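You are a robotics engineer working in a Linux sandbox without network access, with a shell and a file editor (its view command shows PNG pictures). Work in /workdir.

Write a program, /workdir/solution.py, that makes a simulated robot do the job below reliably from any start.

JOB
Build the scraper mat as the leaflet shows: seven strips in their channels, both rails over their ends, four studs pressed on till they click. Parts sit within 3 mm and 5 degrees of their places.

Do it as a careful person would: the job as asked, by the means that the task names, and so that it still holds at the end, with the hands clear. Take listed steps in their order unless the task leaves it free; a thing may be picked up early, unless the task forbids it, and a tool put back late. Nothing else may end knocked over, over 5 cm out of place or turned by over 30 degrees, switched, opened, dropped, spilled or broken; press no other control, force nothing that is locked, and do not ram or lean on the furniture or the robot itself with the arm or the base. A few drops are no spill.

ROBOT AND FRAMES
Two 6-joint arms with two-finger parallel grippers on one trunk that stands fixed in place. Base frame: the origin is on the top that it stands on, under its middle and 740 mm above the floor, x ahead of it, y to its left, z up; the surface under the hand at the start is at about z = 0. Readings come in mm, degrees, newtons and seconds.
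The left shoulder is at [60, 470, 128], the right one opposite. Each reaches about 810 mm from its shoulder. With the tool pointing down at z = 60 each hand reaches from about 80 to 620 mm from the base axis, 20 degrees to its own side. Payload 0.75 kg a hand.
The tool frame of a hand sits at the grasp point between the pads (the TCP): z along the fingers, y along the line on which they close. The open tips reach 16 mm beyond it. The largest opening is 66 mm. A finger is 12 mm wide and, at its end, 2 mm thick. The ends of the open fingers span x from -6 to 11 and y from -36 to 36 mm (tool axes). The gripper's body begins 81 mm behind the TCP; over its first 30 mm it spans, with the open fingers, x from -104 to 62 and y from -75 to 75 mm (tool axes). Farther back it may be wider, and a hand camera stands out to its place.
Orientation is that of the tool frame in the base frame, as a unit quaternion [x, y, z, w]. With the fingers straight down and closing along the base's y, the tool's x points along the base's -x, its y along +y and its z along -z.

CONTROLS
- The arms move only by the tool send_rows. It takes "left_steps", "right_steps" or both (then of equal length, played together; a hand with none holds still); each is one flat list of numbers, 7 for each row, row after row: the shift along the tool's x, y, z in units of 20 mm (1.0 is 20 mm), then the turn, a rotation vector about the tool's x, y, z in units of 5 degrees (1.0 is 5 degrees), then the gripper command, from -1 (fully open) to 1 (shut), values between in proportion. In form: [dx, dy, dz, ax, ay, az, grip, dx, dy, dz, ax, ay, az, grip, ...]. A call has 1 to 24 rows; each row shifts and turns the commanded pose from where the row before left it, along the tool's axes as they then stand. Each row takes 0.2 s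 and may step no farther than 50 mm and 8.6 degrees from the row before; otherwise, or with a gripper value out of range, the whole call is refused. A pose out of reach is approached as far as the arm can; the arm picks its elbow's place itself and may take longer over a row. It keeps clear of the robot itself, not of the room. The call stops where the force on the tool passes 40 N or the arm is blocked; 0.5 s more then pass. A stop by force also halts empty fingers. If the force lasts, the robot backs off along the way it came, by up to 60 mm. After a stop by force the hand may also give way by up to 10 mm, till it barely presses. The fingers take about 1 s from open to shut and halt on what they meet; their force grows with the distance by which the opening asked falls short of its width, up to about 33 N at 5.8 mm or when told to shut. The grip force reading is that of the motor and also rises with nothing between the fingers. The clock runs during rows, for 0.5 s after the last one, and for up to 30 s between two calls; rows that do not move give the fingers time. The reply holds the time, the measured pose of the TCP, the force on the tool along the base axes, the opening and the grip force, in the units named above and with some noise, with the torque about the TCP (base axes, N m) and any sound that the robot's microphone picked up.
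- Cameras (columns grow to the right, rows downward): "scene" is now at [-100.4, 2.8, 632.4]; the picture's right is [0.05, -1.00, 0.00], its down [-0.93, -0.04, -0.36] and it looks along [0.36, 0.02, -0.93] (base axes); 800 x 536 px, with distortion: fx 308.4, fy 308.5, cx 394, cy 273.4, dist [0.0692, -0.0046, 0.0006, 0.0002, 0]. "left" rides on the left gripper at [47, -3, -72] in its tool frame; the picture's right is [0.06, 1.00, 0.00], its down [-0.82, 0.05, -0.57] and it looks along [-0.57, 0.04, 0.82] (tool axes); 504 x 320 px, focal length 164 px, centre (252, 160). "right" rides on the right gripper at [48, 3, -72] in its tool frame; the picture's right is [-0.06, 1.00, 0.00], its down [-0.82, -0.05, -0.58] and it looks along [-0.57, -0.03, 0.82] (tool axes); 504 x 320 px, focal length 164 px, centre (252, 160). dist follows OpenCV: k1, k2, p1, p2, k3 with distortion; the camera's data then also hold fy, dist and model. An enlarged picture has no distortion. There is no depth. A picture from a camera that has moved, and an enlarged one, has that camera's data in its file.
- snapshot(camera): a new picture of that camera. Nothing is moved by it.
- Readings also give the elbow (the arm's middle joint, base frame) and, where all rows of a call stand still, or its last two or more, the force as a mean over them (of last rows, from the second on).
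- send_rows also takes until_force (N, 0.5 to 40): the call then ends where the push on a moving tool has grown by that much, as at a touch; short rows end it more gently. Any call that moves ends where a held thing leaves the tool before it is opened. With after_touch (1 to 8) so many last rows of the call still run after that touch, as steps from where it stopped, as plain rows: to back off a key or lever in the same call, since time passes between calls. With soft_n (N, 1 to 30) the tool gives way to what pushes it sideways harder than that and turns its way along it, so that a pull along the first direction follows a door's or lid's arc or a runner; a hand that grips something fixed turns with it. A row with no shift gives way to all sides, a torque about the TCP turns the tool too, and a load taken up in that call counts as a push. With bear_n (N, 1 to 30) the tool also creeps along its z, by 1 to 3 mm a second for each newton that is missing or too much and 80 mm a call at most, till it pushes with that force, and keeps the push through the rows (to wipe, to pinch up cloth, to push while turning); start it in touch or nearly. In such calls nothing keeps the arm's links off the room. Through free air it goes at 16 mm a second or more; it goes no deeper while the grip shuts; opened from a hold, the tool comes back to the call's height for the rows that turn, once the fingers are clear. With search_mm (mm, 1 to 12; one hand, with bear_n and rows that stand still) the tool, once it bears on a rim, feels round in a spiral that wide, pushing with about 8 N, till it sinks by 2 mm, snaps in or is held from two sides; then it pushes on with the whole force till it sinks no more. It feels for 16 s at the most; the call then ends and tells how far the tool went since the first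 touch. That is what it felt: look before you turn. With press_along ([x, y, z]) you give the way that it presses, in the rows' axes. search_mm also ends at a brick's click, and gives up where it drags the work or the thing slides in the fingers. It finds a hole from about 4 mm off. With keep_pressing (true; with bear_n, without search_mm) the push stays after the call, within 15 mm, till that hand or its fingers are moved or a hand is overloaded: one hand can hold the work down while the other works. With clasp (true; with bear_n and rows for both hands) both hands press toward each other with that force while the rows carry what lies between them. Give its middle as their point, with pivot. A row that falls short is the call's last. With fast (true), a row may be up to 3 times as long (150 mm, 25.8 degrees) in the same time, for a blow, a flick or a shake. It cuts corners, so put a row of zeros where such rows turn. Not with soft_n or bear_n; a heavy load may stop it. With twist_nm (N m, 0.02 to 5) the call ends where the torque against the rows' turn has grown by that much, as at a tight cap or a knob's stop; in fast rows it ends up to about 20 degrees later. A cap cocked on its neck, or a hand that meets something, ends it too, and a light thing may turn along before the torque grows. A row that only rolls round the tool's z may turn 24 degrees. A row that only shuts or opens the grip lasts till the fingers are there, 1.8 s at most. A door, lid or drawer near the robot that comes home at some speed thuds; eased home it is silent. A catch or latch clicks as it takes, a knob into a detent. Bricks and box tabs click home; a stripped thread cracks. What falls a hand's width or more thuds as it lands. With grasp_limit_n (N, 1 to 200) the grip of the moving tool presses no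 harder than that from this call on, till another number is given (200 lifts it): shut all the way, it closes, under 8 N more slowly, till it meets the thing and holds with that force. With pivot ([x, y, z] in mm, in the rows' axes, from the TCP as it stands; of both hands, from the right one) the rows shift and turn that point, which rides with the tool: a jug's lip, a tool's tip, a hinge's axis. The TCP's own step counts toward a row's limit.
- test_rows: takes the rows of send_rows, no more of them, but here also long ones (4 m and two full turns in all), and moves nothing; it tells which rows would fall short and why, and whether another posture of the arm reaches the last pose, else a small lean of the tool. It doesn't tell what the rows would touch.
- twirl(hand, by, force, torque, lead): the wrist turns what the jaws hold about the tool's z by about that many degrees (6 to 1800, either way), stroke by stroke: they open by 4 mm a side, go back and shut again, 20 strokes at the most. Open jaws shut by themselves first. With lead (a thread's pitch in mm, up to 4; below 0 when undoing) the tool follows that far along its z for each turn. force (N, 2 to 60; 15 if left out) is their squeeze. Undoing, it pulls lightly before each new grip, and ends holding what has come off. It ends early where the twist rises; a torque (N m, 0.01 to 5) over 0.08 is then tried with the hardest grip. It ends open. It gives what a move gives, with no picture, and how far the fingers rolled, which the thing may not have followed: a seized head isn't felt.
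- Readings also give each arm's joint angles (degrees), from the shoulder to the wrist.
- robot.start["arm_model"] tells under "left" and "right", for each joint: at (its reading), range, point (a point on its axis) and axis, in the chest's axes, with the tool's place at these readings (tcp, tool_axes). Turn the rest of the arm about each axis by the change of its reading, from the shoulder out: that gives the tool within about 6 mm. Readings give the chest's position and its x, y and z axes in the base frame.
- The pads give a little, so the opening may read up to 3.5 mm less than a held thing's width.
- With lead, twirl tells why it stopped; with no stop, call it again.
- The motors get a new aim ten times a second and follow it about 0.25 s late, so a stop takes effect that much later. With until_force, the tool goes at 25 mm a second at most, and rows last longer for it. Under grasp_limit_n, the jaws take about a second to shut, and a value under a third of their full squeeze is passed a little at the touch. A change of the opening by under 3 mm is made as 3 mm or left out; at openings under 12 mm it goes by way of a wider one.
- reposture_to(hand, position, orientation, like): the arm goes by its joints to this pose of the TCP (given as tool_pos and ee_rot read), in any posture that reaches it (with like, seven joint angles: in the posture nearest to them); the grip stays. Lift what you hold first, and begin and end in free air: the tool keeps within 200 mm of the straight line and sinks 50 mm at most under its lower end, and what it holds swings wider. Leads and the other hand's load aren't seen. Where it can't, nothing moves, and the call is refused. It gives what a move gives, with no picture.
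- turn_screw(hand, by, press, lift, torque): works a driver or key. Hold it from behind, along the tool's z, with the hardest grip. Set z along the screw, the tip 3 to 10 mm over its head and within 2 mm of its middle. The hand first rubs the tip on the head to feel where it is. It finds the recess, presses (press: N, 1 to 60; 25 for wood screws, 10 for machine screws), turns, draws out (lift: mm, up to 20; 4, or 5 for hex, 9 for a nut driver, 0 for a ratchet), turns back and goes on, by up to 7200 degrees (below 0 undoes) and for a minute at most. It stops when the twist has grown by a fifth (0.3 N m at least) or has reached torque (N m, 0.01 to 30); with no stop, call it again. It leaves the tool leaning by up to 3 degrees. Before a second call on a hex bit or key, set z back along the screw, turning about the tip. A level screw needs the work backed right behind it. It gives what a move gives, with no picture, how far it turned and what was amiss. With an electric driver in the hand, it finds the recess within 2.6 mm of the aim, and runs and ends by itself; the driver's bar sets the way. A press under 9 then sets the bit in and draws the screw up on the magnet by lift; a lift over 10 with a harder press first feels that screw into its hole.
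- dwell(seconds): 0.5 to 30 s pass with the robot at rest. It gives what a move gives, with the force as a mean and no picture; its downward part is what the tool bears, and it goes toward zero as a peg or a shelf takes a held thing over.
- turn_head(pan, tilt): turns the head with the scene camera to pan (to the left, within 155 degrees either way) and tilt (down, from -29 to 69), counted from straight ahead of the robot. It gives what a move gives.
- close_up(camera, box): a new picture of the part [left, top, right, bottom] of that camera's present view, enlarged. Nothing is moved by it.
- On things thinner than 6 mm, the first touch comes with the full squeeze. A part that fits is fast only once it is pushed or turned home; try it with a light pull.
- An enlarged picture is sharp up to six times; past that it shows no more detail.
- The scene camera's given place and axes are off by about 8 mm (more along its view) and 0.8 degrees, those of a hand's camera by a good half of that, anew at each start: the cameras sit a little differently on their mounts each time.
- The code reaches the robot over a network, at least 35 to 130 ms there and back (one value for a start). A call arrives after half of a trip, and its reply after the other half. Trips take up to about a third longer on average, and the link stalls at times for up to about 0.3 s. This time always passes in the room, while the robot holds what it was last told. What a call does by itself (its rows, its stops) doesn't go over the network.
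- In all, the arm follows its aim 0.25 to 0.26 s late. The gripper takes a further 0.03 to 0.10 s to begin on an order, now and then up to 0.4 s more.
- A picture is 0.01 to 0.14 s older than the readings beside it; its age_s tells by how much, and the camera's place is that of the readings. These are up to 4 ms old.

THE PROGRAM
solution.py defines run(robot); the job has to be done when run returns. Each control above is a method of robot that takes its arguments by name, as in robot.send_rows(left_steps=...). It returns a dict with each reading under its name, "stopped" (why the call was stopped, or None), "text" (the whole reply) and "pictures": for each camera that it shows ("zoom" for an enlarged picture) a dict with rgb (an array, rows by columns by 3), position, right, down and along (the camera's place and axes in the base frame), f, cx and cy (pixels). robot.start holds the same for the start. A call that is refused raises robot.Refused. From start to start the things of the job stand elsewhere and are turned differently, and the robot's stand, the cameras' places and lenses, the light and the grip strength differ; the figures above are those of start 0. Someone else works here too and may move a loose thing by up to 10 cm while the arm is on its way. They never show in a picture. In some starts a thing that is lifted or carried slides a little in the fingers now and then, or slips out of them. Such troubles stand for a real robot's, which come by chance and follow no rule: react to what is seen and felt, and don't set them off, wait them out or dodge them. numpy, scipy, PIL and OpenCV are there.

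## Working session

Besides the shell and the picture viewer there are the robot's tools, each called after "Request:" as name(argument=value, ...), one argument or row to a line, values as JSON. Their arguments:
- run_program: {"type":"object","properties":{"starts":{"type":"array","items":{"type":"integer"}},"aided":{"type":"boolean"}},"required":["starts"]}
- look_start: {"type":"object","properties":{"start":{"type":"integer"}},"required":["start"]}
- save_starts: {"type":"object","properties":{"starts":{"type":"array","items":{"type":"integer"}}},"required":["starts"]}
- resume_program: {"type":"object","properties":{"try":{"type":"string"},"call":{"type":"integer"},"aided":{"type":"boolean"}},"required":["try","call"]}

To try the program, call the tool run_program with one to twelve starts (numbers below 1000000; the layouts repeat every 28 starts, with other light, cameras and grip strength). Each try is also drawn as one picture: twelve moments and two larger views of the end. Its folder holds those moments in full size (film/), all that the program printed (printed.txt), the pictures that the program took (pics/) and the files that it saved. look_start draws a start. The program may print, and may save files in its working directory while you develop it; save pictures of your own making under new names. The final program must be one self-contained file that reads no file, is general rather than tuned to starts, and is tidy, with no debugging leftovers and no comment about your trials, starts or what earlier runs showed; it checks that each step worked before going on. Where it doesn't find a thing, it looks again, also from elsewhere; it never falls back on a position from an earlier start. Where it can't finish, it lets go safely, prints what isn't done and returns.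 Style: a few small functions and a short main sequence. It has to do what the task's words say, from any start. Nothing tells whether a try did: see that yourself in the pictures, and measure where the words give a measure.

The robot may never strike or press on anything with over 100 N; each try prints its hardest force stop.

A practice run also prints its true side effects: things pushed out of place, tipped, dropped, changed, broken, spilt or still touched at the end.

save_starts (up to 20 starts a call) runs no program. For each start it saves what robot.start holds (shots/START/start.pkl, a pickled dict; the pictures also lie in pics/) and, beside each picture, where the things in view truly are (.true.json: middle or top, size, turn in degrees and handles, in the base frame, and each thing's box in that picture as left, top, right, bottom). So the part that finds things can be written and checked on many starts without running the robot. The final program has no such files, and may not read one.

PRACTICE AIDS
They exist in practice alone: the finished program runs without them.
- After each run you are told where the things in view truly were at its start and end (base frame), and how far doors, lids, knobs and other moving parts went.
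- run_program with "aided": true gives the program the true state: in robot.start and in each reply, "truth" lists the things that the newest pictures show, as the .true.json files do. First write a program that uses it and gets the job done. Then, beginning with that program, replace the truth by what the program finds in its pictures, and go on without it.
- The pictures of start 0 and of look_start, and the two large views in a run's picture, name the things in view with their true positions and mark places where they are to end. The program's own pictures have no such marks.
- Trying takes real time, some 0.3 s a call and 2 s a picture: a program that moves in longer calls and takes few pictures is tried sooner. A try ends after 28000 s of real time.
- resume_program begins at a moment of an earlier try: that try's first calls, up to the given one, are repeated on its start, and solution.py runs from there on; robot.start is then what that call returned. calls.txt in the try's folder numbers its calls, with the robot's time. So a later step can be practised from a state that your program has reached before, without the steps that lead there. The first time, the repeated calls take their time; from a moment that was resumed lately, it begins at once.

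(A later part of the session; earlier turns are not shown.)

```bash
cd /workdir; cat src/a_geom.py src/b_find.py
```

```text
"""Builds the scraper mat: seven strips, two rails, four press studs.

Lengths are in mm and angles in degrees; poses are 4 x 4 matrices. The arms' own readings are
only rough, so every grasp and every fit is guided by outlines of the parts seen in the pictures.
"""
from contextlib import suppress
from dataclasses import dataclass
from functools import cache
from itertools import product

import cv2
import numpy as np
from scipy import ndimage
from scipy.spatial.transform import Rotation

inv, norm = np.linalg.inv, np.linalg.norm


# ---------------------------------------------------------------- poses

def pose(x=0.0, y=0.0, z=0.0, rx=0.0, ry=0.0, rz=0.0):
    """The pose with this place and rotation vector."""
    T = np.eye(4)
    T[:3, :3] = Rotation.from_rotvec([rx, ry, rz], degrees=True).as_matrix()
    T[:3, 3] = x, y, z
    return T


def six(T):
    """Place and rotation vector of a pose."""
    return np.r_[T[:3, 3], Rotation.from_matrix(T[:3, :3]).as_rotvec(degrees=True)]


def frame(axes, place):
    T = pose(*place)
    T[:3, :3] = Rotation.from_matrix(np.transpose(axes)).as_matrix()
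    return T


def apply(T, points):
    """The points moved by a pose, or by each in a stack of poses."""
    return np.asarray(points) @ T[..., :3, :3].swapaxes(-1, -2) + (T[:3, 3] if T.ndim == 2 else T[:, None, :3, 3])


def heading(T):
    return np.degrees(np.arctan2(T[1, 0], T[0, 0]))


def level(T, z=0.0):
    """The pose laid flat at this height."""
    return pose(T[0, 3], T[1, 3], z, rz=heading(T))


UP = np.array([0.0, 0.0, 1.0])
DOWN = np.diag([-1.0, 1.0, -1.0, 1.0])


# ---------------------------------------------------------------- shapes

# Brightness, redness and blueness from the logarithms of red, green and blue.
TINTS = np.array([[1 / 3, 1 / 3, 1 / 3], [1, -1, 0], [-0.5, -0.5, 1]])
# How the inside of an outline differs from the outside in these.
DARK, LIGHT, METAL, SHINY, YELLOW, RED, GREEN, SLATE, BLACK = range(9)
LOOKS = np.array([[-1, 0, 0], [2.3, 0, 0], [0, 0, 3], [1.5, 0, 3], [0, 0, -0.5], [0, 0.4, 0], [0, -0.8, 0],
                  [-0.6, 0, 3], [-0.2, 0, 0]]) @ TINTS


def line(a, b, front, back, look, step=4.0):
    """Points of an edge that shows where the face on its left is turned to the eye, and the other away.

    Each row holds the point, the edge's direction, the two faces' normals and the look.
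    """
    way = np.subtract(b, a) / norm(np.subtract(b, a))
    count = max(1, int((norm(np.subtract(b, a)) - 3) / step))
    points = np.add(a, b) / 2 + step * (np.arange(count)[:, None] - (count - 1) / 2) * way
    return np.c_[points, np.tile([*way, *front, *back, look], (count, 1))]


def sides(corners):
    """The sides of a polygon, each with how densely it is sampled."""
    return [(a, b, 2 if norm(b - a) < 40 else 4) for a, b in zip(corners, np.roll(corners, -1, 0))]


def face(corners, z, look, up=UP):
    """The outline of a level face, or of a mark on one."""
    return np.vstack([line((*a, z), (*b, z), up, -up, look, step) for a, b, step in sides(corners[::int(up[2])])])


def prism(corners, foot, top, look, ends=None):
    """The edges of a prism, from whichever side it is seen. Its short sides may look different."""
    rows, normals = [], [np.cross((*(b - a), 0), UP) / norm(b - a) for a, b, _ in sides(corners)]
    for i, (a, b, step) in enumerate(sides(corners)):
        rim = ends if ends is not None and step == 2 else look
        for p, q, one, other, *rest in (((*a, top), (*b, top), UP, normals[i], rim, step),
                                        ((*a, foot), (*b, foot), normals[i], -UP, rim, step),
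                                        ((*a, top), (*a, foot), normals[i], normals[i - 1], look, 2)):
            rows += [line(p, q, one, other, *rest), line(q, p, other, one, *rest)]
    return np.vstack(rows)


def oblong(x, y):
    return np.array([(x, y), (-x, y), (-x, -y), (x, -y)])


def circle(radius, count):
    angles = np.arange(count) * 2 * np.pi / count
    return radius * np.c_[np.cos(angles), np.sin(angles)]


def block(x, y, z0, z1, at=(0, 0)):
    """A solid as the half-spaces n . p <= d that bound it."""
    return np.c_[np.vstack([np.eye(3), -np.eye(3)]), [x + at[0], y + at[1], z1, x - at[0], y - at[1], -z0]]


def drum(radius, top, at=(0, 0)):
    return np.vstack([np.c_[circle(1, 12), np.zeros(12), radius + circle(1, 12) @ at], [0, 0, 1, top], [0, 0, -1, 0]])


def finger_solids(gap):
    """The fingers in the hand's frame, which lies midway between their tips."""
    return [solid for s in (1, -1) for solid in (
        np.array([[0, -s, -0.07, 1.5 - gap / 2], [0, s, 0.45, gap / 2 + 3], [1, 0, 0.2, 6.3], [-1, 0, 0.37, 6.1],
                  [0, 0, 1, 1.2], [0, 0, -1, 100]]), block(15.5, 17.5, -100, -48, (0, s * (gap / 2 + 25))))]


def finger_edges(gap):
    lines = [((10.2, 13, -26.7), (5.4, 2.6, -2.7), 14), ((3, 0.2, 0), (-4, 0.2, 0), 6),
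             ((-6.1, 0.3, -3.7), (-18.7, 3.8, -38.7), 14)]
    rows = np.vstack([np.c_[np.linspace(a, b, n), np.tile(np.subtract(b, a), (n, 1)), np.full(n, BLACK)]
                      for a, b, n in lines]) + [0, gap / 2, 0, 0, 0, 0, 0]
    return np.vstack([rows, rows * [1, -1, 1, -1, 1, -1, 1]])


CHANNEL_FLOOR, BED_TOP, RAIL_TOP, PIN_TOP = 5.0, 12.0, 20.0, 27.0
PITCH, PIN_X, PIN_Y = 36.0, 108.0, 138.0
STRIPS = ("green", "red", "brush", "grey")
SIZES = {"rail": (300, 32, 8), "stud": (20, 20, 12), **{kind: (230, 22, 22) for kind in STRIPS}}
PINS = [(x, y) for y in (PIN_Y, -PIN_Y) for x in (PIN_X, -PIN_X)]
SOLIDS = {"bed": [block(125, 150, 0, 10.5)] + [block(3, 3, 0, PIN_TOP, pin) for pin in PINS],
          "robot": [drum(52, 30), drum(26, 160)] + [drum(radius, top, (60, y)) for y in (470, -470)
                                                    for radius, top in ((102, 22), (68, 80), (45, 160))],
          "rail": [block(150, 16, 0, 8)],
          "stud": [drum(9.3, 11.5)],
          "leaflet": [np.vstack([block(190, 210, 0, 270), [-0.91, 0, 0.42, 0]])],
          **{kind: [block(115, 12, 0, 6), block(88.7, 10.9, 6, 21.2)] for kind in STRIPS}}


@cache
def outline(kind):
    """The edges by which a thing is known; its long axis is x, its underside z = 0."""
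    if kind == "bed":
        rims = [face(oblong(115.8, 12.6)[::-1] + (0, PITCH * k), BED_TOP, LIGHT)[::2] for k in range(-3, 4)]
        return np.vstack([prism(oblong(125, 149.8), 2.2, BED_TOP, DARK), *rims])
    if kind == "leaflet":
        corners = [(46, 210, 100), (0, 210, 0), (0, -210, 0), (46, -210, 100)]
        return np.vstack([line(a, b, (-1, 0, 0.46), (1, 0, -0.46), METAL, 8) for a, b in zip(corners, corners[1:])])
    if kind == "rail":
        holes = [face(circle(3.8, 12) + (x, 0), 8, DARK) for x in (PIN_Y, -PIN_Y)]
        return np.vstack([prism(oblong(150.2, 16.1), 0, 8, METAL), *holes])
    if kind == "stud":
        return np.vstack([prism(circle(9.65, 32), 0.8, 10.9, YELLOW), face(circle(3.4, 12), 0, DARK, -UP)])
    width, foot, top = (10.7, 6.4, 20.8) if kind == "brush" else (11.1, 7.3, 21.1)
    pile = prism(oblong(88.7, width), foot, top, {"red": RED, "green": GREEN}.get(kind, SLATE), DARK)
    plate = prism(oblong(115.2, 12), 0, 6, METAL)
    by_pile = (abs(plate[:, 0]) < 92) & (plate[:, 2] == 6)
    plate[by_pile, 12] = SHINY
    return np.vstack([pile, plate[~by_pile | (plate[:, 8] < 1)]])


@dataclass(eq=False)
class Thing:
    kind: str
    pose: np.ndarray
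    askew_in: object = None     # the picture that shows it, if it doesn't lie squarely on the table

    def solids(self):
        return [(self.pose, planes) for planes in SOLIDS[self.kind]]

    def points(self):
        return apply(self.pose, outline(self.kind)[::3, :3])

    def edges(self, eye):
        """Points, directions and looks of the outline as it shows from that eye."""
        rows = outline(self.kind)
        rays = apply(inv(self.pose), eye) - rows[:, :3]
        matt = ~np.isin(rows[:, 12], (METAL, SHINY))        # upright metal only mirrors the table
        front, back = (((rays * normals).sum(1) > 0) & (matt | (normals @ self.pose[2, :3] > 0.4))
                       for normals in (rows[:, 6:9], rows[:, 9:12]))
        rows = rows[front & ~back]
        return np.c_[apply(self.pose, rows[:, :3]), rows[:, 3:6] @ self.pose[:3, :3].T, rows[:, 12]]

    def quarters(self):
        """By how many quarter turns it has toppled."""
        x, y, z = self.pose[2, :3]
        tipped = np.arctan2(np.hypot(x, y), z) if self.kind == "stud" else -np.arctan2(y, z) * (self.kind in STRIPS)
        return round(tipped * 2 / np.pi)

    def stance(self):
        """A frame in its middle, with z through the side that lies uppermost."""
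        middle, turn = pose(z=SIZES.get(self.kind, (0, 0, 0))[2] / 2), 90 * self.quarters()
        if self.kind == "stud":
            return middle @ pose(rz=np.degrees(np.arctan2(*self.pose[2, 1::-1])) * (turn == 90)) @ pose(ry=turn)
        return middle @ pose(rx=turn)


def hidden(eye, points, solids):
    """Which points lie behind one of the solids."""
    covered = np.zeros(len(points), bool)
    for T, planes in solids:
        start = apply(inv(T), eye)
        rays = apply(inv(T), points) - start
        rate = rays @ planes[:, :3].T + 1e-9
        cross = (planes[:, 3] - 0.5 - planes[:, :3] @ start) / rate
        enter = np.where(rate < 0, cross, 0).max(1)
        leave = np.where(rate > 0, cross, 1).min(1)
        covered |= enter < np.minimum(leave, 1 - 0.5 / norm(rays, axis=1))
    return covered


def clearance(points, things):
    """About how far each point is from the nearest of the things; negative inside one."""
    return np.min([(apply(inv(T), points) @ planes[:, :3].T - planes[:, 3]).max(-1)
                   for thing in things for T, planes in thing.solids()], 0)


# ---------------------------------------------------------------- pictures

class View:
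    """One undistorted picture, with the pose of its camera."""

    def __init__(self, picture, camera_pose=None, solids=()):
        self.rgb = picture["rgb"].astype(np.float32)
        self.f, self.centre = picture["f"], np.array([picture["cx"] - 0.5, picture["cy"] - 0.5])
        self.given = frame([picture[k] for k in ("right", "down", "along")], picture["position"])
        self.pose = self.given if camera_pose is None else camera_pose
        self.solids = list(solids)      # what is in the way: the fingers

    def project(self, points):
        c = apply(inv(self.pose), points)
        return self.centre + self.f * c[..., :2] / np.maximum(c[..., 2:], 1e-3)

    def shows(self, points, margin=4):
        uv = self.project(points)
        return ((uv > margin) & (uv < np.array(self.rgb.shape[1::-1]) - 1 - margin)).all(-1)

    def sample(self, uv):
        uv = uv.astype(np.float32)
        return 8 + cv2.remap(self.rgb, uv[..., 0], uv[..., 1], cv2.INTER_LINEAR, borderMode=cv2.BORDER_REPLICATE)

    def edges(self, things, others=()):
        """The edges of the things that nothing hides in this picture."""
        eye = self.pose[:3, 3]
        rows = np.vstack([thing.edges(eye) for thing in things])
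        rows = rows[self.shows(rows[:, :3])]
        things = {*things, *others}
        strips = [thing for thing in things if thing.kind in STRIPS]
        if strips:      # the rim of a filled channel no longer shows
            rows = rows[(rows[:, 6] != LIGHT) | (clearance(rows[:, :3], strips) > 3)]
        over_bed = hidden(eye, 3 * rows[:, :3] - 2 * eye, [s for t in things if t.kind == "bed" for s in t.solids()])
        rows[over_bed & (rows[:, 6] == METAL), 6] = SHINY
        rows = rows[~over_bed | (rows[:, 6] != SLATE)]      # dark sides hardly show against the bed
        return rows[~hidden(eye, rows[:, :3], self.solids + [s for thing in things for s in thing.solids()])]


def probe(view, edges, pivot, reach):
    """Searches across each edge. Gives how far a move about the pivot shifts it in the picture,
    and for each shift (half pixels from -reach to reach) the nearest step in the picture."""
    points = edges[:, :3]
    uv = view.project(points)
    along = view.project(points + 0.01 * edges[:, 3:6]) - uv
    along /= norm(along, axis=1, keepdims=True)
    outward = along[:, ::-1] * [-1, 1]
    rates = np.stack([((view.project(apply(pivot @ pose(*step) @ inv(pivot), points)) - uv) * outward).sum(1)
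                      for step in 0.01 * np.eye(6)], 1) / 0.01
    shifts = np.arange(-reach, reach + 0.1, 0.5)
    profile = sum(view.sample((uv + t * along)[:, None] + shifts[:, None] * outward[:, None])
                  for t in (-2.4, -1.2, 0, 1.2, 2.4))
    slope = (-2 * ndimage.gaussian_filter1d(profile, 1.6, 1, order=1, mode="nearest")
             / ndimage.gaussian_filter1d(profile, 7, 1, mode="nearest") * LOOKS[edges[:, 6:].astype(int)]).sum(2)
    before, after = np.roll(slope, 1, 1), np.roll(slope, -1, 1)
    peak = (slope > 0.035) & (slope > before) & (slope >= after)
    peak &= slope > 0.45 * ndimage.maximum_filter1d(slope, 17)
    peak[:, [0, -1]] = False
    place = shifts + 0.25 * (after - before) / np.maximum(2 * slope - before - after, 1e-6)
    row, column = ndimage.distance_transform_edt(~peak, sampling=[1e3, 1], return_indices=True)[1]
    return rates, np.where(row == np.arange(len(uv))[:, None], place[row, column], 1e3)


def align(sightings, pivot, spread, tries=1):
    """Moves edges till they match their pictures.

    sightings are pairs of a view and its edges; spread is how far they may be off, along and
    about the pivot's axes. Gives the move, the shares of the edges across the pivot's x and y
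    that match, and how sure the move is.
    """
    sightings = [(view, edges) for view, edges in sightings if len(edges)]
    stiffness = np.diag(1 / np.square(spread))
    if not sightings:
        return np.eye(4), np.zeros(2), stiffness
    total = np.zeros(6)
    for reach, widths, count in ((40, (10, 7, 5, 4, 3, 2, 2), tries), (8, (2.5, 2, 1.5), 1), (5, (1.5, 1.2, 1.2), 1)):
        move = pivot @ pose(*total) @ inv(pivot)
        found = [probe(view, np.c_[apply(move, e[:, :3]), e[:, 3:6] @ move[:3, :3].T, e[:, 6]],
                       pivot @ pose(*total), reach) for view, e in sightings]
        rates, nearest = (np.vstack(parts) for parts in zip(*found))
        steps = np.random.default_rng(0).normal(size=(count, 6)) * spread
        steps[0] = 0
        for width in widths:
            shift = steps @ rates.T
            miss = nearest[np.arange(len(rates)), np.clip(np.round(2 * (shift + reach)), 0, 4 * reach).astype(int)] - shift
            weight = 1 / (1 + (miss / width) ** 2) ** 2
            firm = (weight[:, None] * rates.T) @ rates / (4 * width ** 2) + stiffness
            pull = (weight * miss) @ rates / (4 * width ** 2) - (total + steps) @ stiffness
            steps += np.linalg.solve(firm, pull[..., None])[..., 0]
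        best = np.argmax(np.sqrt(weight).sum(1) - 2 * np.square((total + steps) / spread).sum(1))
        total = six(pose(*total) @ pose(*steps[best]))
    matching, telling = abs(miss[0]) < 1.2 + 0.4 * norm(rates[:, :3], axis=1), abs(rates[:, :2]) + 1e-4
    return pivot @ pose(*total) @ inv(pivot), matching @ telling / telling.sum(0), firm[0]


# ---------------------------------------------------------------- finding things

# Brightness, redness and blueness against the table's, how much they vary, and the patch that has them.
COLOURS = {"bed": ((-1.2, -0.05, 0.17), (0.45, 0.15, 0.1), (250, 300, 10)),
           "leaflet": ((0.3, -0.02, 0.09), (0.45, 0.15, 0.05), (40, 420, 0)),
           "green": ((-0.9, -0.43, 0.02), (0.6, 0.18, 0.2), (180, 22, 16)),
           "red": ((-1.0, 0.8, -0.38), (0.6, 0.3, 0.25), (180, 22, 16)),
           "brush": ((-1.4, -0.03, 0.13), (0.45, 0.15, 0.1), (180, 22, 16)),
           "grey": ((-0.6, -0.03, 0.14), (0.25, 0.15, 0.06), (180, 22, 16)),
           "rail": ((0.15, -0.02, 0.11), (0.4, 0.15, 0.045), (300, 28, 8)),
           "stud": ((-0.5, 0.18, -1.2), (0.6, 0.25, 0.45), (20, 20, 8))}
CELL = 4.0
TABLE = np.stack(np.meshgrid(np.arange(-140, 760, CELL), np.arange(-860, 860, CELL), [0.0],
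                             indexing="ij"), -1)[:, :, 0]


def tints(view, points):
    return np.log(view.sample(view.project(points))) @ TINTS.T


def table_tint(view):
    """The table's colour in this picture: the commonest among the lighter and warmer ones."""
    middle = TABLE[50:180:2, 70:-70:2]
    seen = tints(view, middle)[view.shows(middle)]
    seen = seen[seen[:, 0] > np.percentile(seen[:, 0], 30)]
    return np.median(seen[seen[:, 2] < np.percentile(seen[:, 2], 70)], 0)


def likeness(view, kind, points):
    colour, spread, _ = COLOURS[kind]
    return np.exp(-0.5 * np.square((tints(view, points) - table_tint(view) - colour) / spread).sum(-1))


def candidates(view, kind, known, before=None):
    """Poses, the best first, where a patch of this kind's colour and size shows.

    With an earlier picture, what has changed since counts too: it may have fallen there, any way up.
    """
    length, width, height = COLOURS[kind][2]
    points = TABLE + [0, 0, height]
    free = view.shows(points) & (np.hypot(points[..., 0] - 60, abs(points[..., 1]) - 380) < 720)
    solids = view.solids + [solid for thing in known for solid in thing.solids()]
    free[free] = ~hidden(view.pose[:3, 3], points[free], solids)
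    alike, metal = likeness(view, kind, points), likeness(view, "rail", TABLE + [0, 0, 6])
    if before:
        change = tints(view, points) - table_tint(view) - tints(before, points) + table_tint(before)
        changed = np.clip(norm(change * (1, 2, 3), axis=-1) / 0.25 - 0.5, 0, 1) * before.shows(points)
        alike, free = np.maximum(alike, metal * (kind in STRIPS)), 0.4 * free + 0.6 * changed
    alike = alike * free
    span = int(np.hypot(length, width) / 2 / CELL) + 8
    grid = np.stack(np.mgrid[-span:span + 1, -span:span + 1, 0:1], -1)[:, :, 0] * CELL
    turns = {"stud": [0], "bed": range(-45, 45, 3), "leaflet": range(-30, 30, 2)}.get(kind, range(-90, 90, 3))
    scores = []
    for turn in turns:
        x, y, _ = np.moveaxis(apply(pose(rz=-turn), grid), -1, 0)
        out = np.maximum(abs(x - (kind == "leaflet") * length / 2) - length / 2, abs(y) - width / 2)
        inside, around = out < 0, (out > 8) & (out < 20) & ((x < length) | (kind != "leaflet"))
        score = cv2.filter2D(alike, -1, inside / inside.sum() - around / around.sum())
        if kind in STRIPS:
            tabs = (abs(abs(x) - 105) < 9) & (abs(y) < 10)
            score *= 0.5 + np.minimum(0.5, cv2.filter2D(metal, -1, tabs / tabs.sum()))
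        scores.append(score)
    best, which = np.max(scores, 0), np.argmax(scores, 0)
    peaks = np.argwhere((best == ndimage.maximum_filter(best, 9)) & (best > (0.1 if before else 0.3)))
    return [pose(*TABLE[i, j], rz=turns[which[i, j]]) for i, j in sorted(peaks, key=lambda p: -best[tuple(p)])[:8]]


def refit(thing, views, others, spread, tries=40):
    """Moves the thing to where the pictures show it. Gives the shares of its ends and sides that they bear out."""
    sightings = [(view, view.edges([thing], others)) for view in views]
    move, match, _ = align(sightings, thing.pose @ thing.stance(), np.array(spread), tries)
    thing.pose = move @ thing.pose
    return match


def sliding(thing, mm):
    """How far off a thing may be that stays flat on its support."""
    return [mm, mm, 0.01, 0.01, 0.01, mm * (4 if thing.kind == "stud" else 0.3)]


def tumbling(thing, mm):
    """How far off a thing may be that lies anyhow."""
    return [mm, mm, 2, 10, 10, 4 * mm] if thing.kind == "stud" else [mm, mm, 7, 2 * mm + 2, 3, 0.4 * mm]


def lies_there(thing, view, others, within):
    """Whether the picture shows the thing where it is thought to be."""
    seen = Thing(thing.kind, thing.pose)
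    ends, sides = refit(seen, [view], [other for other in others if other is not thing], [2, 2, 0.01, 0.01, 0.01, 0.7])
    return ends > 0.75 and sides > 0.4 and norm(seen.points() - thing.points(), axis=1).max() < within


def landings(view, kind, place, known):
    """The ways in which a thing may have come to rest that shows at this place."""
    if kind == "stud":
        turns = [pose(), pose(ry=180)] + [pose(rz=a) @ pose(ry=b) for a in range(0, 360, 45) for b in (90, 40, 140)]
    else:
        turns = [pose(rx=a) for a in {"leaflet": [0], "rail": [0, 35, -35]}.get(kind, range(0, 360, 45))]
    middle = apply(place, (0, 0, COLOURS[kind][2][2]))
    ray = (view.pose[:3, 3] - middle) / (view.pose[2, 3] - middle[2])
    for turn in turns:
        thing = Thing(kind, pose(*middle, rz=heading(place)) @ turn)
        thing.pose = thing.pose @ pose(*-thing.stance()[:3, 3])
        lifts = (np.arange(0, 60, 2) - thing.points()[:, 2].min())[:, None] * ray
        if (thing.pose @ thing.stance())[2, 2] > 0.99:
            yield Thing(kind, pose(*lifts[0]) @ thing.pose)
        room = clearance(thing.points() + lifts[:, None], known).min(1)
        if room.min() < 6 and kind != "leaflet":        # it may lie on something
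            for lift in lifts[(room > -2) & np.r_[True, room[:-1] <= -2]]:
                yield Thing(kind, pose(*lift) @ thing.pose, view)


def recognise(view, kind, place, known):
    """The thing at this place, lying in the way that explains the picture best, and how well it does."""
    options = [(0, 0, None)]
    for thing in landings(view, kind, place, known):
        spread = tumbling if thing.askew_in else sliding
        refit(thing, [view], known, np.multiply(spread(thing, 5), [1 if kind == "stud" else 3, 1, 1, 1, 1, 1]), 100)
        match = refit(thing, [view], known, spread(thing, 1.5), 10)
        sunk = min(clearance(thing.points(), known).min(), thing.points()[:, 2].min())
        if match.min() > 0.3 and stands_free(thing, known) and sunk > (-9 if thing.askew_in else -3):
            odd = bool(thing.askew_in) + bool(thing.quarters())
            score = (match.mean() - 0.45 - 0.04 * odd) * len(view.edges([thing], known)) ** 0.5
            options.append((score, match.mean(), thing))
    return max(options, key=lambda option: option[0])


def stands_free(thing, known):
    return clearance((thing.pose @ thing.stance())[:3, 3], known) > 2


def search(places, closer, kind, count, known):
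    """Up to so many more things of this kind at these places; closer gives a good picture of a thing."""
    found, doubtful = [], []
    for place in places:
        if len(found) < count:
            score, match, thing = recognise(closer(Thing(kind, place)), kind, place, known + found)
            if score > 1.5:
                found += [thing] * bool(match > 0.82)
                doubtful.append((score, thing))
    for _, thing in sorted(doubtful, key=lambda option: -option[0]):
        if len(found) < count and stands_free(thing, known + found):
            found.append(thing)
    return found


class Head:
    """The scene camera. Its errors are measured on the bed, whose shape is known."""

    def __init__(self, robot):
        self.robot, self.error = robot, np.eye(4)

    def turn(self, pan, tilt):
        self.robot.turn_head(pan=pan, tilt=tilt)
        self.lens = self.robot.snapshot(camera="scene")["pictures"]["scene"]

    def view(self, points=None):
        """A new picture: the whole view, or enlarged round these points."""
        lens = self.lens
        size = np.array(lens["rgb"].shape[1::-1])
        middle, half = size / 2, size / 2
        if points is not None:
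            seen = apply(inv(View(lens).given @ self.error), points)
            matrix = np.array([[lens["f"], 0, lens["cx"]], [0, lens["f"], lens["cy"]], [0, 0, 1]])
            uv = cv2.projectPoints(seen, np.zeros(3), np.zeros(3), matrix, lens.get("dist"))[0][:, 0]
            half = half * np.clip(((np.ptp(uv, axis=0) + 30) / size).max(), 1 / 6, 1)
            middle = np.clip((uv.min(0) + uv.max(0)) / 2, half, size - half)
        box = [int(v) for v in np.r_[middle - half, middle + half]]
        view = View(self.robot.close_up(camera="scene", box=box)["pictures"]["zoom"])
        view.pose = view.given @ self.error
        return view

    def close_up(self, thing):
        return self.view(thing.points())

    def find_bed(self):
        for place in candidates(self.view(), "bed", []):
            bed = Thing("bed", place)
            view = self.close_up(bed)
            refit(bed, [view], [], sliding(bed, 6), 100)
            for _ in range(2):
                if refit(bed, [view], [], [5, 5, 8, 0.8, 0.8, 0.8]).min() < 0.7:
                    break
                view.pose = level(bed.pose) @ inv(bed.pose) @ view.pose
                bed.pose = level(bed.pose)
            else:
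                self.error = inv(view.given) @ view.pose
                return bed
```

```bash
cd /workdir; cat src/c_arm.py src/d_plan.py
```

```text
# ---------------------------------------------------------------- arms

JOINTS = [0, 1, 3, 4, 5, 6]
TIPS = pose(4, 0, 16)                                   # the hand's frame in the tool's
FULL_SPAN = 598                                         # from shoulder to wrist, with some bend left
RAISED = pose(z=50)                                     # how high above its place a part is carried
SAG = np.array([0, 1.3, 0.3, 0, 0, 0])                  # how far each joint hangs below its command
PLAY = np.array([0.14, 1.03, 0.33, 0.1, 0.14, 0.1])     # how far friction holds each joint back
GIVE = np.array([0, 0.0124, 0.0145, 0.03, 0.03, 0])     # how soft the joints are
BODY = np.array([(x, side * y, z) for side in (1, -1) for x, y, z in (
    *((x, y, z) for x, y in ((-108, 35), (58, 35), (-35, 75), (35, 75)) for z in (-97, -127)),
    (15, 58, -48), (-15, 58, -48), (20, 30, -40), (-20, 30, -40), (55, 10, -80))])
UNKNOWN = np.diag(np.square([2, 2, 2, 3, 3, 3, 2, 2, 2, 0.4, 0.4, 0.4, 10, 10, 2, 0.25, 0.25, 0.8] + [0] * 6))
BLUR = np.diag(np.square([0.2, 0.2, 0.2, 0.06, 0.06, 0.06]))      # what a picture can't resolve
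SLIDE = np.diag(np.square([1.5, 0.1, 0.6, 0.2, 1.5, 0.1]))        # how a part may shift in the fingers


class Trouble(Exception):
    """A step has not worked."""


def carried(T):
    """Takes a small move along a frame's axes to the same move along its parent's."""
    R = T[:3, :3]
    return np.block([[R, np.cross(T[:3, 3], R.T).T * np.pi / 180], [np.zeros((3, 3)), R]])


class Arm:
    """One arm. Its poses are those of the hand as the hand's camera finds it, not as it reads."""

    def __init__(self, robot, side):
        self.robot, self.side, self.readings = robot, side, robot.start
        model, chest = robot.start["arm_model"][side], np.array(robot.start["chest position"])
        self.zero, self.range, points, axes = (np.array(model[k])[JOINTS] for k in ("at", "range", "point", "axis"))
        self.points, self.axes = points + chest, axes / norm(axes, axis=1, keepdims=True)
        self.rest = frame(model["tool_axes"], model["tcp"] + chest)
        self.shoulder = self.points[1]
        self.home = pose(300, self.shoulder[1], 280) @ DOWN
        self.mount = inv(self.tool(self.joints) @ TIPS) @ View(robot.start["pictures"][side]).given
        self.error = np.zeros(18)       # of the joints' zeros, of the hand on the wrist, of the arm's stand
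        self.doubt = UNKNOWN.copy()     # of these, and of the held part's pose in the fingers
        self.sag, self.slack = SAG, np.zeros(6)
        self.plan, self.aim = self.joints, None
        self.opening, self.clicked = 66.0, False
        self.held = self.grip = self.source = None      # the part, its pose in the hand, and where it lay
        self.seed = self.solve(self.home, self.plan)

    @property
    def joints(self):
        return np.array(self.readings[self.side + "_joint angles"])[JOINTS]

    @property
    def gap(self):
        return self.readings[self.side + "_finger_gap"]

    def tool(self, q, rates=False):
        """The tool's pose at these joint readings, and if asked how each joint moves it."""
        T, screws = np.eye(4), []
        for axis, point, angle in zip(self.axes, self.points, np.radians(q - self.zero)):
            screws.append([T[:3, :3] @ axis, apply(T, point)])
            step = np.eye(4)
            step[:3, :3] = cv2.Rodrigues(axis * angle)[0]
            step[:3, 3] = point - step[:3, :3] @ point
            T = T @ step
        T = T @ self.rest
        axes, points = np.transpose(screws, (1, 0, 2))
        return (T, carried(inv(T)) @ np.c_[np.cross(points, axes) * np.pi / 180, axes].T) if rates else T

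    def hand(self, q=None):
        q = self.joints if q is None else q
        return pose(*self.error[12:]) @ self.tool(q + self.error[:6]) @ TIPS @ pose(*self.error[6:12])

    def aims(self, hand):
        """For a pose of the hand, or a stack of them: the model's tool pose, and the way from shoulder to wrist."""
        tool = inv(pose(*self.error[12:])) @ hand @ inv(TIPS @ pose(*self.error[6:12]))
        return tool, (tool @ (0, 0, -200, 1))[..., :3] - self.shoulder

    def solve(self, hand, q):
        """The joint readings, near q, that put the hand at this pose, or as near as a bent elbow allows."""
        wanted, span = self.aims(hand)
        wanted, q = pose(*span * min(0, FULL_SPAN / norm(span) - 1)) @ wanted, q + self.error[:6]
        for _ in range(60):
            T, rates = self.tool(q, True)
            step = np.linalg.solve(rates.T @ rates + 1e-4 * np.eye(6), rates.T @ six(inv(T) @ wanted))
            q = q + step * min(1, 12 / abs(step).max())
            if abs(step).max() < 0.01:
                break
        q[5] = (q[5] + 180) % 360 - 180
        return q - self.error[:6]

    def strain(self, hand):
        """How awkward this pose is for the joints; infinite where they can't take it."""
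        q = self.solve(hand, self.seed)
        spare = min(*(q - self.range[:, 0]), *(self.range[:, 1] - q), q[4] - 15)
        return (q[5] / 100) ** 2 if spare > 8 else np.inf

    def command(self, q):
        """The pose to command for these joint readings: each joint is led by its sag and its play."""
        lead = self.slack * PLAY - self.sag
        lead[1] += (0.23 * self.slack[1] - 0.47) * (norm(self.tool(q)[:2, 3] - self.shoulder[:2]) - 450) / 150
        return self.tool(q + lead)

    def call(self, control, **arguments):
        """Has the robot move; where it stops, the plan is taken back to where the arm is."""
        try:
            self.readings = control(**arguments)
        except self.robot.Refused as refusal:
            raise Trouble(f"refused: {refusal}") from None
        self.clicked |= any(sound in self.readings["text"] for sound in ("snap", "click"))
        if self.held:
            self.held.pose = self.hand() @ self.grip
        if self.readings["stopped"]:
            self.plan, self.aim, self.sag, self.slack = self.joints, self.tool(self.joints), SAG, np.zeros(6)
            raise Trouble(self.readings["stopped"])

    def anchor(self, hand):
        """Goes there by the joints, which also sets the commanded pose afresh."""
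        plan = self.solve(hand, self.plan)
        aim = self.command(plan)
        self.call(self.robot.reposture_to, hand=self.side, position=aim[:3, 3].tolist(),
                  orientation=Rotation.from_matrix(aim[:3, :3]).as_quat().tolist())
        self.plan, self.aim = plan, aim
        self.settle()

    def send(self, path):
        """Takes the arm through these joint readings: a row for each, or more where one would be too long."""
        rows = []
        for q in path:
            self.slack, self.plan = np.clip(self.slack + (q - self.plan) / 0.04, -1, 1), q
            start, way = self.aim, six(inv(self.aim) @ self.command(q))
            for share in np.linspace(0, 1, int(max(norm(way[:3]) / 48, norm(way[3:]) / 8.4)) + 2)[1:]:
                aim = start @ pose(*share * way)
                rows.append([*(six(inv(self.aim) @ aim) / [20, 20, 20, 5, 5, 5]).tolist(), 1 - self.opening / 33])
                self.aim = aim
        for i in range(0, len(rows), 24):
            self.call(self.robot.send_rows, **{self.side + "_steps": sum(rows[i:i + 24], [])})

    def path(self, poses, step):
        """The joint readings along straight lines through these poses."""
        path = [self.plan]
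        for hand in poses:
            first, last = path[-1], self.solve(hand, path[-1])
            start = self.hand(first)
            way = six(inv(start) @ hand)
            count = int(max(norm(way[:3]) / step, norm(way[3:]) / min(5, step / 2), abs(last - first).max() / 5) + 1)
            for share in np.arange(1, count + 1) / count:
                share += 0.3 * (share * share * (3 - 2 * share) - share)
                q = first + share * (last - first)
                between = self.hand(q)
                between[:3, 3] = start[:3, 3] + share * (hand[:3, 3] - start[:3, 3])
                path.append(self.solve(between, q))
        return path[1:]

    def move(self, *poses, step=22):
        way = six(inv(self.hand(self.plan)) @ poses[-1])
        self.doubt += UNKNOWN * min(0.01, norm(way * [1, 1, 1, 2, 2, 2]) / 30000)
        self.send(self.path(poses, step))

    def travel(self, goal, things):
        """Goes to a pose above the work by the route that keeps best clear of the tall things."""
        points = BODY if self.held is None else np.vstack([BODY, apply(self.grip, outline(self.held.kind)[::15, :3])])
        tall = [thing for thing in things if thing.kind in ("robot", "leaflet")]
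        start, routes = self.hand(self.plan), [[goal]]
        for x, y in ((280, 0.5), (340, 0.7)):
            hubs = [frame(T[:3, :3].T, (x, y * self.shoulder[1], min(start[2, 3], goal[2, 3]))) for T in (start, goal)]
            routes += [[hubs[0], goal], [hubs[1], goal], [*hubs, goal]]

        def risk(route):
            rooms = [clearance(apply(self.hand(q), points), tall).min() for q in self.path(route, 22)]
            return len(rooms) + np.square(np.maximum(0, 35 - np.array(rooms))).sum() / 10

        self.move(*min(routes, key=risk))
        self.settle()

    def push(self, base, newtons):
        """Presses straight down: each joint is led from its place by as much as that force bends it."""
        T, rates = self.tool(base, True)
        goal = base - newtons * GIVE * (T[2, :3] @ rates[:3])
        count = int(abs(goal - self.plan).max() / (0.15 if newtons else 0.6)) + 1
        self.send(np.linspace(self.plan, goal, count + 1)[1:])

    def withdraw(self):
        """Rises from wherever a mishap has left the arm."""
        hand = self.hand()
        self.move(pose(z=max(10, 85 - hand[2, 3])) @ hand, step=10)
        self.anchor(self.hand())

    def parked(self):
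        return norm(self.hand()[:3, 3] - self.home[:3, 3]) < 60

    def settle(self):
        """In free air: takes the place where the arm has come to rest as that of its command."""
        self.sag = np.clip(self.sag + self.joints - self.plan, SAG - 3, SAG + 3)
        self.plan = self.joints

    def reach(self, hand, within=1.0, step=22):
        """Goes to a pose in free air and corrects till it is there."""
        for _ in range(5):
            self.move(hand, step=step)
            if self.readings[self.side + "_force"][2] > 16 and self.hand()[2, 3] > hand[2, 3] + 3:
                raise Trouble("something is in the way")
            self.settle()
            miss = norm(six(inv(hand) @ self.hand()) * [1, 1, 1, 1, 1.5, 1.5])
            if miss < within:
                break
        if miss > 10:
            raise Trouble("the arm doesn't get there")

    def fingers(self, opening):
        self.opening = opening
        self.send([self.plan])

    def take(self, thing, hold, width):
        """Shuts the fingers, which centres the thing and sets it straight between them, and lifts it."""
        opening = self.opening
        self.fingers(0)
        if not -4 < self.gap - width < 3:
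            self.fingers(opening)
            raise Trouble("the grasp has missed")
        self.grip = pose(*six(inv(self.hand()) @ thing.pose @ hold) * [1, 0, 1, 0, 1, 0]) @ inv(hold)
        self.held, self.source = thing, self.hand() @ self.grip
        self.doubt[18:], self.doubt[:, 18:] = 0, 0
        self.doubt[18:, 18:] = 0.3 ** 2 * np.eye(6)
        self.rise()

    def rise(self):
        """Goes up. Open fingers first back out, the flatter the more one of them lies under the other."""
        hand = self.hand()
        clear = pose(*-20 * abs(hand[2, 1]) * hand[:2, 2]) @ hand @ pose(z=-20) if self.opening else pose(z=20) @ hand
        self.move(clear, pose(z=30) @ clear, step=10)
        self.settle()

    def let_go(self):
        self.held, self.plan, self.slack = None, self.joints, np.zeros(6)
        self.fingers(self.gap + 10)
        self.settle()
        self.rise()

    def view(self, enlarged=False):
        box = [126, 90, 378, 250] if enlarged else [0, 0, 504, 320]
        return self.attach(View(self.robot.close_up(camera=self.side, box=box)["pictures"]["zoom"]))

    def attach(self, view):
        """Puts the hand's picture, and the part in the hand, where the hand is now known to be."""
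        hand = self.hand()
        view.pose, view.solids = hand @ self.mount, [(hand, solid) for solid in finger_solids(self.gap)]
        if self.held:
            self.held.pose = hand @ self.grip
        return view

    def solids(self):
        return [(self.hand(), solid) for solid in finger_solids(self.gap) + [block(83, 75, -200, -85, (-25, 0))]]

    def find_fingers(self):
        """Measures how the camera sits on the hand, from pictures of the fingers at several openings."""
        for turn in (0, 40, -40):
            self.anchor(self.home @ pose(rz=turn))
            mount, sightings = self.mount, []
            for opening in (66, 38, 14):
                self.fingers(opening)
                view, edges = self.view(True), finger_edges(self.gap)
                view.pose = mount
                sightings.append((view, edges[view.shows(edges[:, :3])]))
            for _ in range(2):
                move, match, _ = align(sightings, np.eye(4), np.array([5, 5, 5, 0.4, 0.4, 0.4]), 300)
                mount = inv(move) @ mount
                for view, _ in sightings:
                    view.pose = mount
            if match.min() > 0.6:
                self.mount = mount
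                return
        raise Trouble(f"the {self.side} camera doesn't show the fingers")

    def rates(self):
        """How the errors move the hand along its own axes."""
        joints = carried(inv(TIPS)) @ self.tool(self.joints + self.error[:6], True)[1]
        return np.hstack([joints, np.eye(6), carried(inv(self.hand())), np.zeros((6, 6))])

    def learn(self, view, edges, pivot, rates, tries):
        """One step of a Kalman filter on the errors; rates tell how they move the edges about the pivot."""
        doubt = rates @ self.doubt @ rates.T + BLUR
        spread = 1.5 * np.sqrt(np.diag(doubt)) + [1, 1, 1, 0.3, 0.3, 0.3]
        move, match, firm = align([(view, edges)], pivot, spread, tries)
        shift = six(inv(pivot) @ move @ pivot)
        if match.mean() < 0.5 or abs(shift / spread).max() > 4:
            return np.zeros(2)
        told = firm - np.diag(1 / spread ** 2)
        gain = self.doubt @ rates.T @ inv(told @ doubt + np.eye(6))
        change = gain @ firm @ shift
        self.error, self.doubt = self.error + change[:18], self.doubt - gain @ told @ rates @ self.doubt
        if self.held:
            self.grip = self.grip @ pose(*change[18:])
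        return match

    def look(self, marks, others):
        """Finds the hand's true pose from the things in its picture. Gives the picture."""
        view = self.view()
        self.doubt[6:12, 6:12] += BLUR
        for tries in (200, 1):
            edges = view.edges(marks, others)
            if len(edges) > 10 and not self.learn(view, edges, self.hand(), -self.rates(), tries).any():
                self.doubt += 0.05 * UNKNOWN
                raise Trouble("the hand's camera doesn't show what it should")
            self.attach(view)
        return view

    def watch_part(self, view, above, others):
        """Finds how the part now sits in the fingers, in the hand's picture and in one from above."""
        for slide in (SLIDE, 16 * SLIDE):
            self.doubt[18:, 18:] += carried(inv(self.grip)) @ slide @ carried(inv(self.grip)).T
            matches = []
            for picture in (view, above):
                above.solids = self.solids()
                rates = np.eye(6, 24, 18) + (picture is above) * carried(inv(self.grip)) @ self.rates()
                matches.append(self.learn(picture, picture.edges([self.held], others), self.held.pose, rates, 100))
                self.attach(view)
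            if np.max(matches, 0).min() > 0.6:
                return
        raise Trouble("the part doesn't show in the fingers")


# ---------------------------------------------------------------- planning

RELAY = 5.0         # the cost of laying a part down on the way
SPOTS = np.array([pose(x, y, rz=turn) for x in range(110, 480, 20) for y in range(-520, 521, 20)
                  for turn in range(0, 180, 30)])


@dataclass
class Carry:
    """An arm takes a thing from where it lies to a goal."""
    cost: float
    arm: Arm = None
    thing: Thing = None
    hold: np.ndarray = None         # the hand's pose in the thing's frame
    approach: np.ndarray = None     # and before it grips, when it may tilt to keep off a wall
    goal: np.ndarray = None


@cache
def grasps(kind):
    """Ways to hold a part, the plainest first: their cost, the hand's pose about the middle, and the approach."""
    tilts = (0, 8, -8, 15, -15, 30, -30) if kind in STRIPS else (0,)
    shifts = (0,) if kind == "stud" else (0, 18, -18)
    tips = {"rail": -0.5, "stud": -1}.get(kind, 1)
    options = [(2 * (lean / 22) ** 2 + (tilt / 8) ** 2 + (x / 8) ** 2 + 3 * shallow,
                *(pose(x, 0, tips + shallow * SIZES[kind][2] / 4, rx=roll) @ pose(ry=lean) @ DOWN for roll in (0, tilt)))
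               for lean, tilt, x, shallow in product((0, 12, -12, 24, -24, 34, -34, 44), tilts, shifts, (0, 1))]
    return sorted(options, key=lambda option: option[0])


def ways_round(thing):
    """The turns about the vertical after which the thing can be taken alike."""
    step = 180 if thing.kind != "stud" else 90 if thing.quarters() else 30
    return np.array([pose(rz=turn) for turn in range(0, 360, step)])


def width(kind, hold):
    return SIZES[kind][2 if abs(hold[2, 1]) > 0.7 else 1]


def finger_room(hand, opening, things):
    backs = [(x * (5 + 0.37 * h), y * (opening / 2 + 1.4 + 0.43 * h), -h)
             for x, y, h in product((1, -1), (1, -1), (0, 10, 20))]
    return clearance(apply(hand, backs), things).min(-1)


def cheapest(carries):
    return min(carries, key=lambda carry: carry.cost)


class Planner:
    """Chooses the arm, the grasp and the goal of a carry. In later attempts a whim makes it try other ones."""

    def __init__(self, arms, things, attempt):
        self.arms, self.things = arms, things
        self.whim, self.chance = max(0, attempt - 1), np.random.default_rng(attempt)

    def easiest(self, arm, hands, opening, things, costs=0, limit=np.inf):
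        """Of these poses of the hand, the cost and the number of the least awkward one to come down to."""
        spare = FULL_SPAN - norm(arm.aims(RAISED @ hands)[1], axis=1)
        if spare.max() < 0:
            return np.inf, 0
        body = apply(hands, BODY)
        room = np.minimum(clearance(body, things), body[..., 2] + 3).min(1)
        lacks = np.maximum(0, [(55 - spare) / 18, (30 - room) / 10, (3 - finger_room(hands, opening, things)) / 4])
        costs = costs + np.square(lacks).sum(0) + self.whim * self.chance.random(len(hands))
        costs[(spare < 0) | (room < 8)] = np.inf
        best = np.inf, 0
        for i in np.argsort(costs)[:40]:
            if costs[i] < min(best[0], limit):
                best = min(best, (costs[i] + arm.strain(hands[i]), i))
        return best

    def carry(self, thing, goals, costs=0, without=None):
        """The best carry of the thing to one of these poses, which have these costs."""
        others = [other for other in self.things if other not in (thing, without)]
        best, frames = Carry(np.inf), thing.stance() @ ways_round(thing)
        for (cost, grasp, approach), arm in product(grasps(thing.kind), self.arms):
            if cost > 0.7 * best.cost:
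                break
            for turned in frames:
                opening = width(thing.kind, turned @ grasp) + 10
                hand = thing.pose @ turned @ approach
                taking = cost + self.easiest(arm, hand[None], opening, others, limit=best.cost - cost)[0]
                if taking < best.cost:
                    placing, i = self.easiest(arm, goals @ turned @ grasp, opening, others, costs, best.cost - taking)
                    best = cheapest([best, Carry(taking + placing, arm, thing, turned @ grasp, turned @ approach, goals[i])])
        return best

    def free_spots(self, thing):
        """The places on the table where the thing has room, and how much."""
        length, breadth, _ = SIZES[thing.kind]
        axis = np.linspace((breadth - length, 0, 6), (length - breadth, 0, 6), 11) / 2
        room = clearance(apply(SPOTS, axis), [other for other in self.things if other is not thing]).min(1) - breadth / 2
        return SPOTS[room > 10], room[room > 10]

    def righting(self, thing):
        """Lays a toppled part down so far turned that it tips back by a quarter turn; failing that, just as it is."""
        spots, room = (values[::7] for values in self.free_spots(thing))
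        spots, room = np.vstack([spots, spots @ pose(rz=180)]), np.r_[room, room]
        costs = norm(spots[:, :2, 3] - thing.pose[:2, 3], axis=1) / 150 + (np.maximum(0, 40 - room) / 12) ** 2
        tipped = pose(z=11, ry=70) if thing.kind == "stud" else pose(z=19, rx=48 * np.sign(thing.quarters()))
        turns = ways_round(thing) if abs(thing.quarters()) == 2 else [pose()]
        carry = cheapest(self.carry(thing, spots @ tipped @ turn @ inv(thing.stance()), costs) for turn in turns)
        if carry.cost > 5 * RELAY:
            plain = self.carry(thing, spots @ pose(z=11) @ inv(thing.stance()), costs + 4 * RELAY)
            carry = cheapest([carry, plain])
        return carry

    def relays(self, thing, goals):
        """Carries to spots between the arms from where the goals are easier to reach, at the cost of both legs."""
        spots, room = self.free_spots(thing)
        chosen = []
        for spot in spots[np.argsort(norm(spots[:, :2, 3] - (130, 0), axis=1) / 10 - np.minimum(room, 35))]:
            if len(chosen) < 3 and all(norm(spot[:2, 3] - other[:2, 3]) > 50 for other in chosen):
                chosen.append(spot)
                first = self.carry(thing, spot @ ways_round(thing))
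                first.cost = max(first.cost, self.carry(Thing(thing.kind, spot), goals, without=thing).cost) + RELAY
                yield first

    def next_carry(self, parts, place):
        """The best carry of one of these parts toward the place."""
        if parts[0].quarters():
            carries = [self.righting(parts[0])]
        else:
            goals = place @ ways_round(parts[0])
            carries = [self.carry(part, goals) for part in parts]
            if cheapest(carries).cost > RELAY:
                carries += [carry for part in parts for carry in self.relays(part, goals)]
        if cheapest(carries).cost == np.inf:
            raise Trouble("no arm reaches it")
        return cheapest(carries)
```

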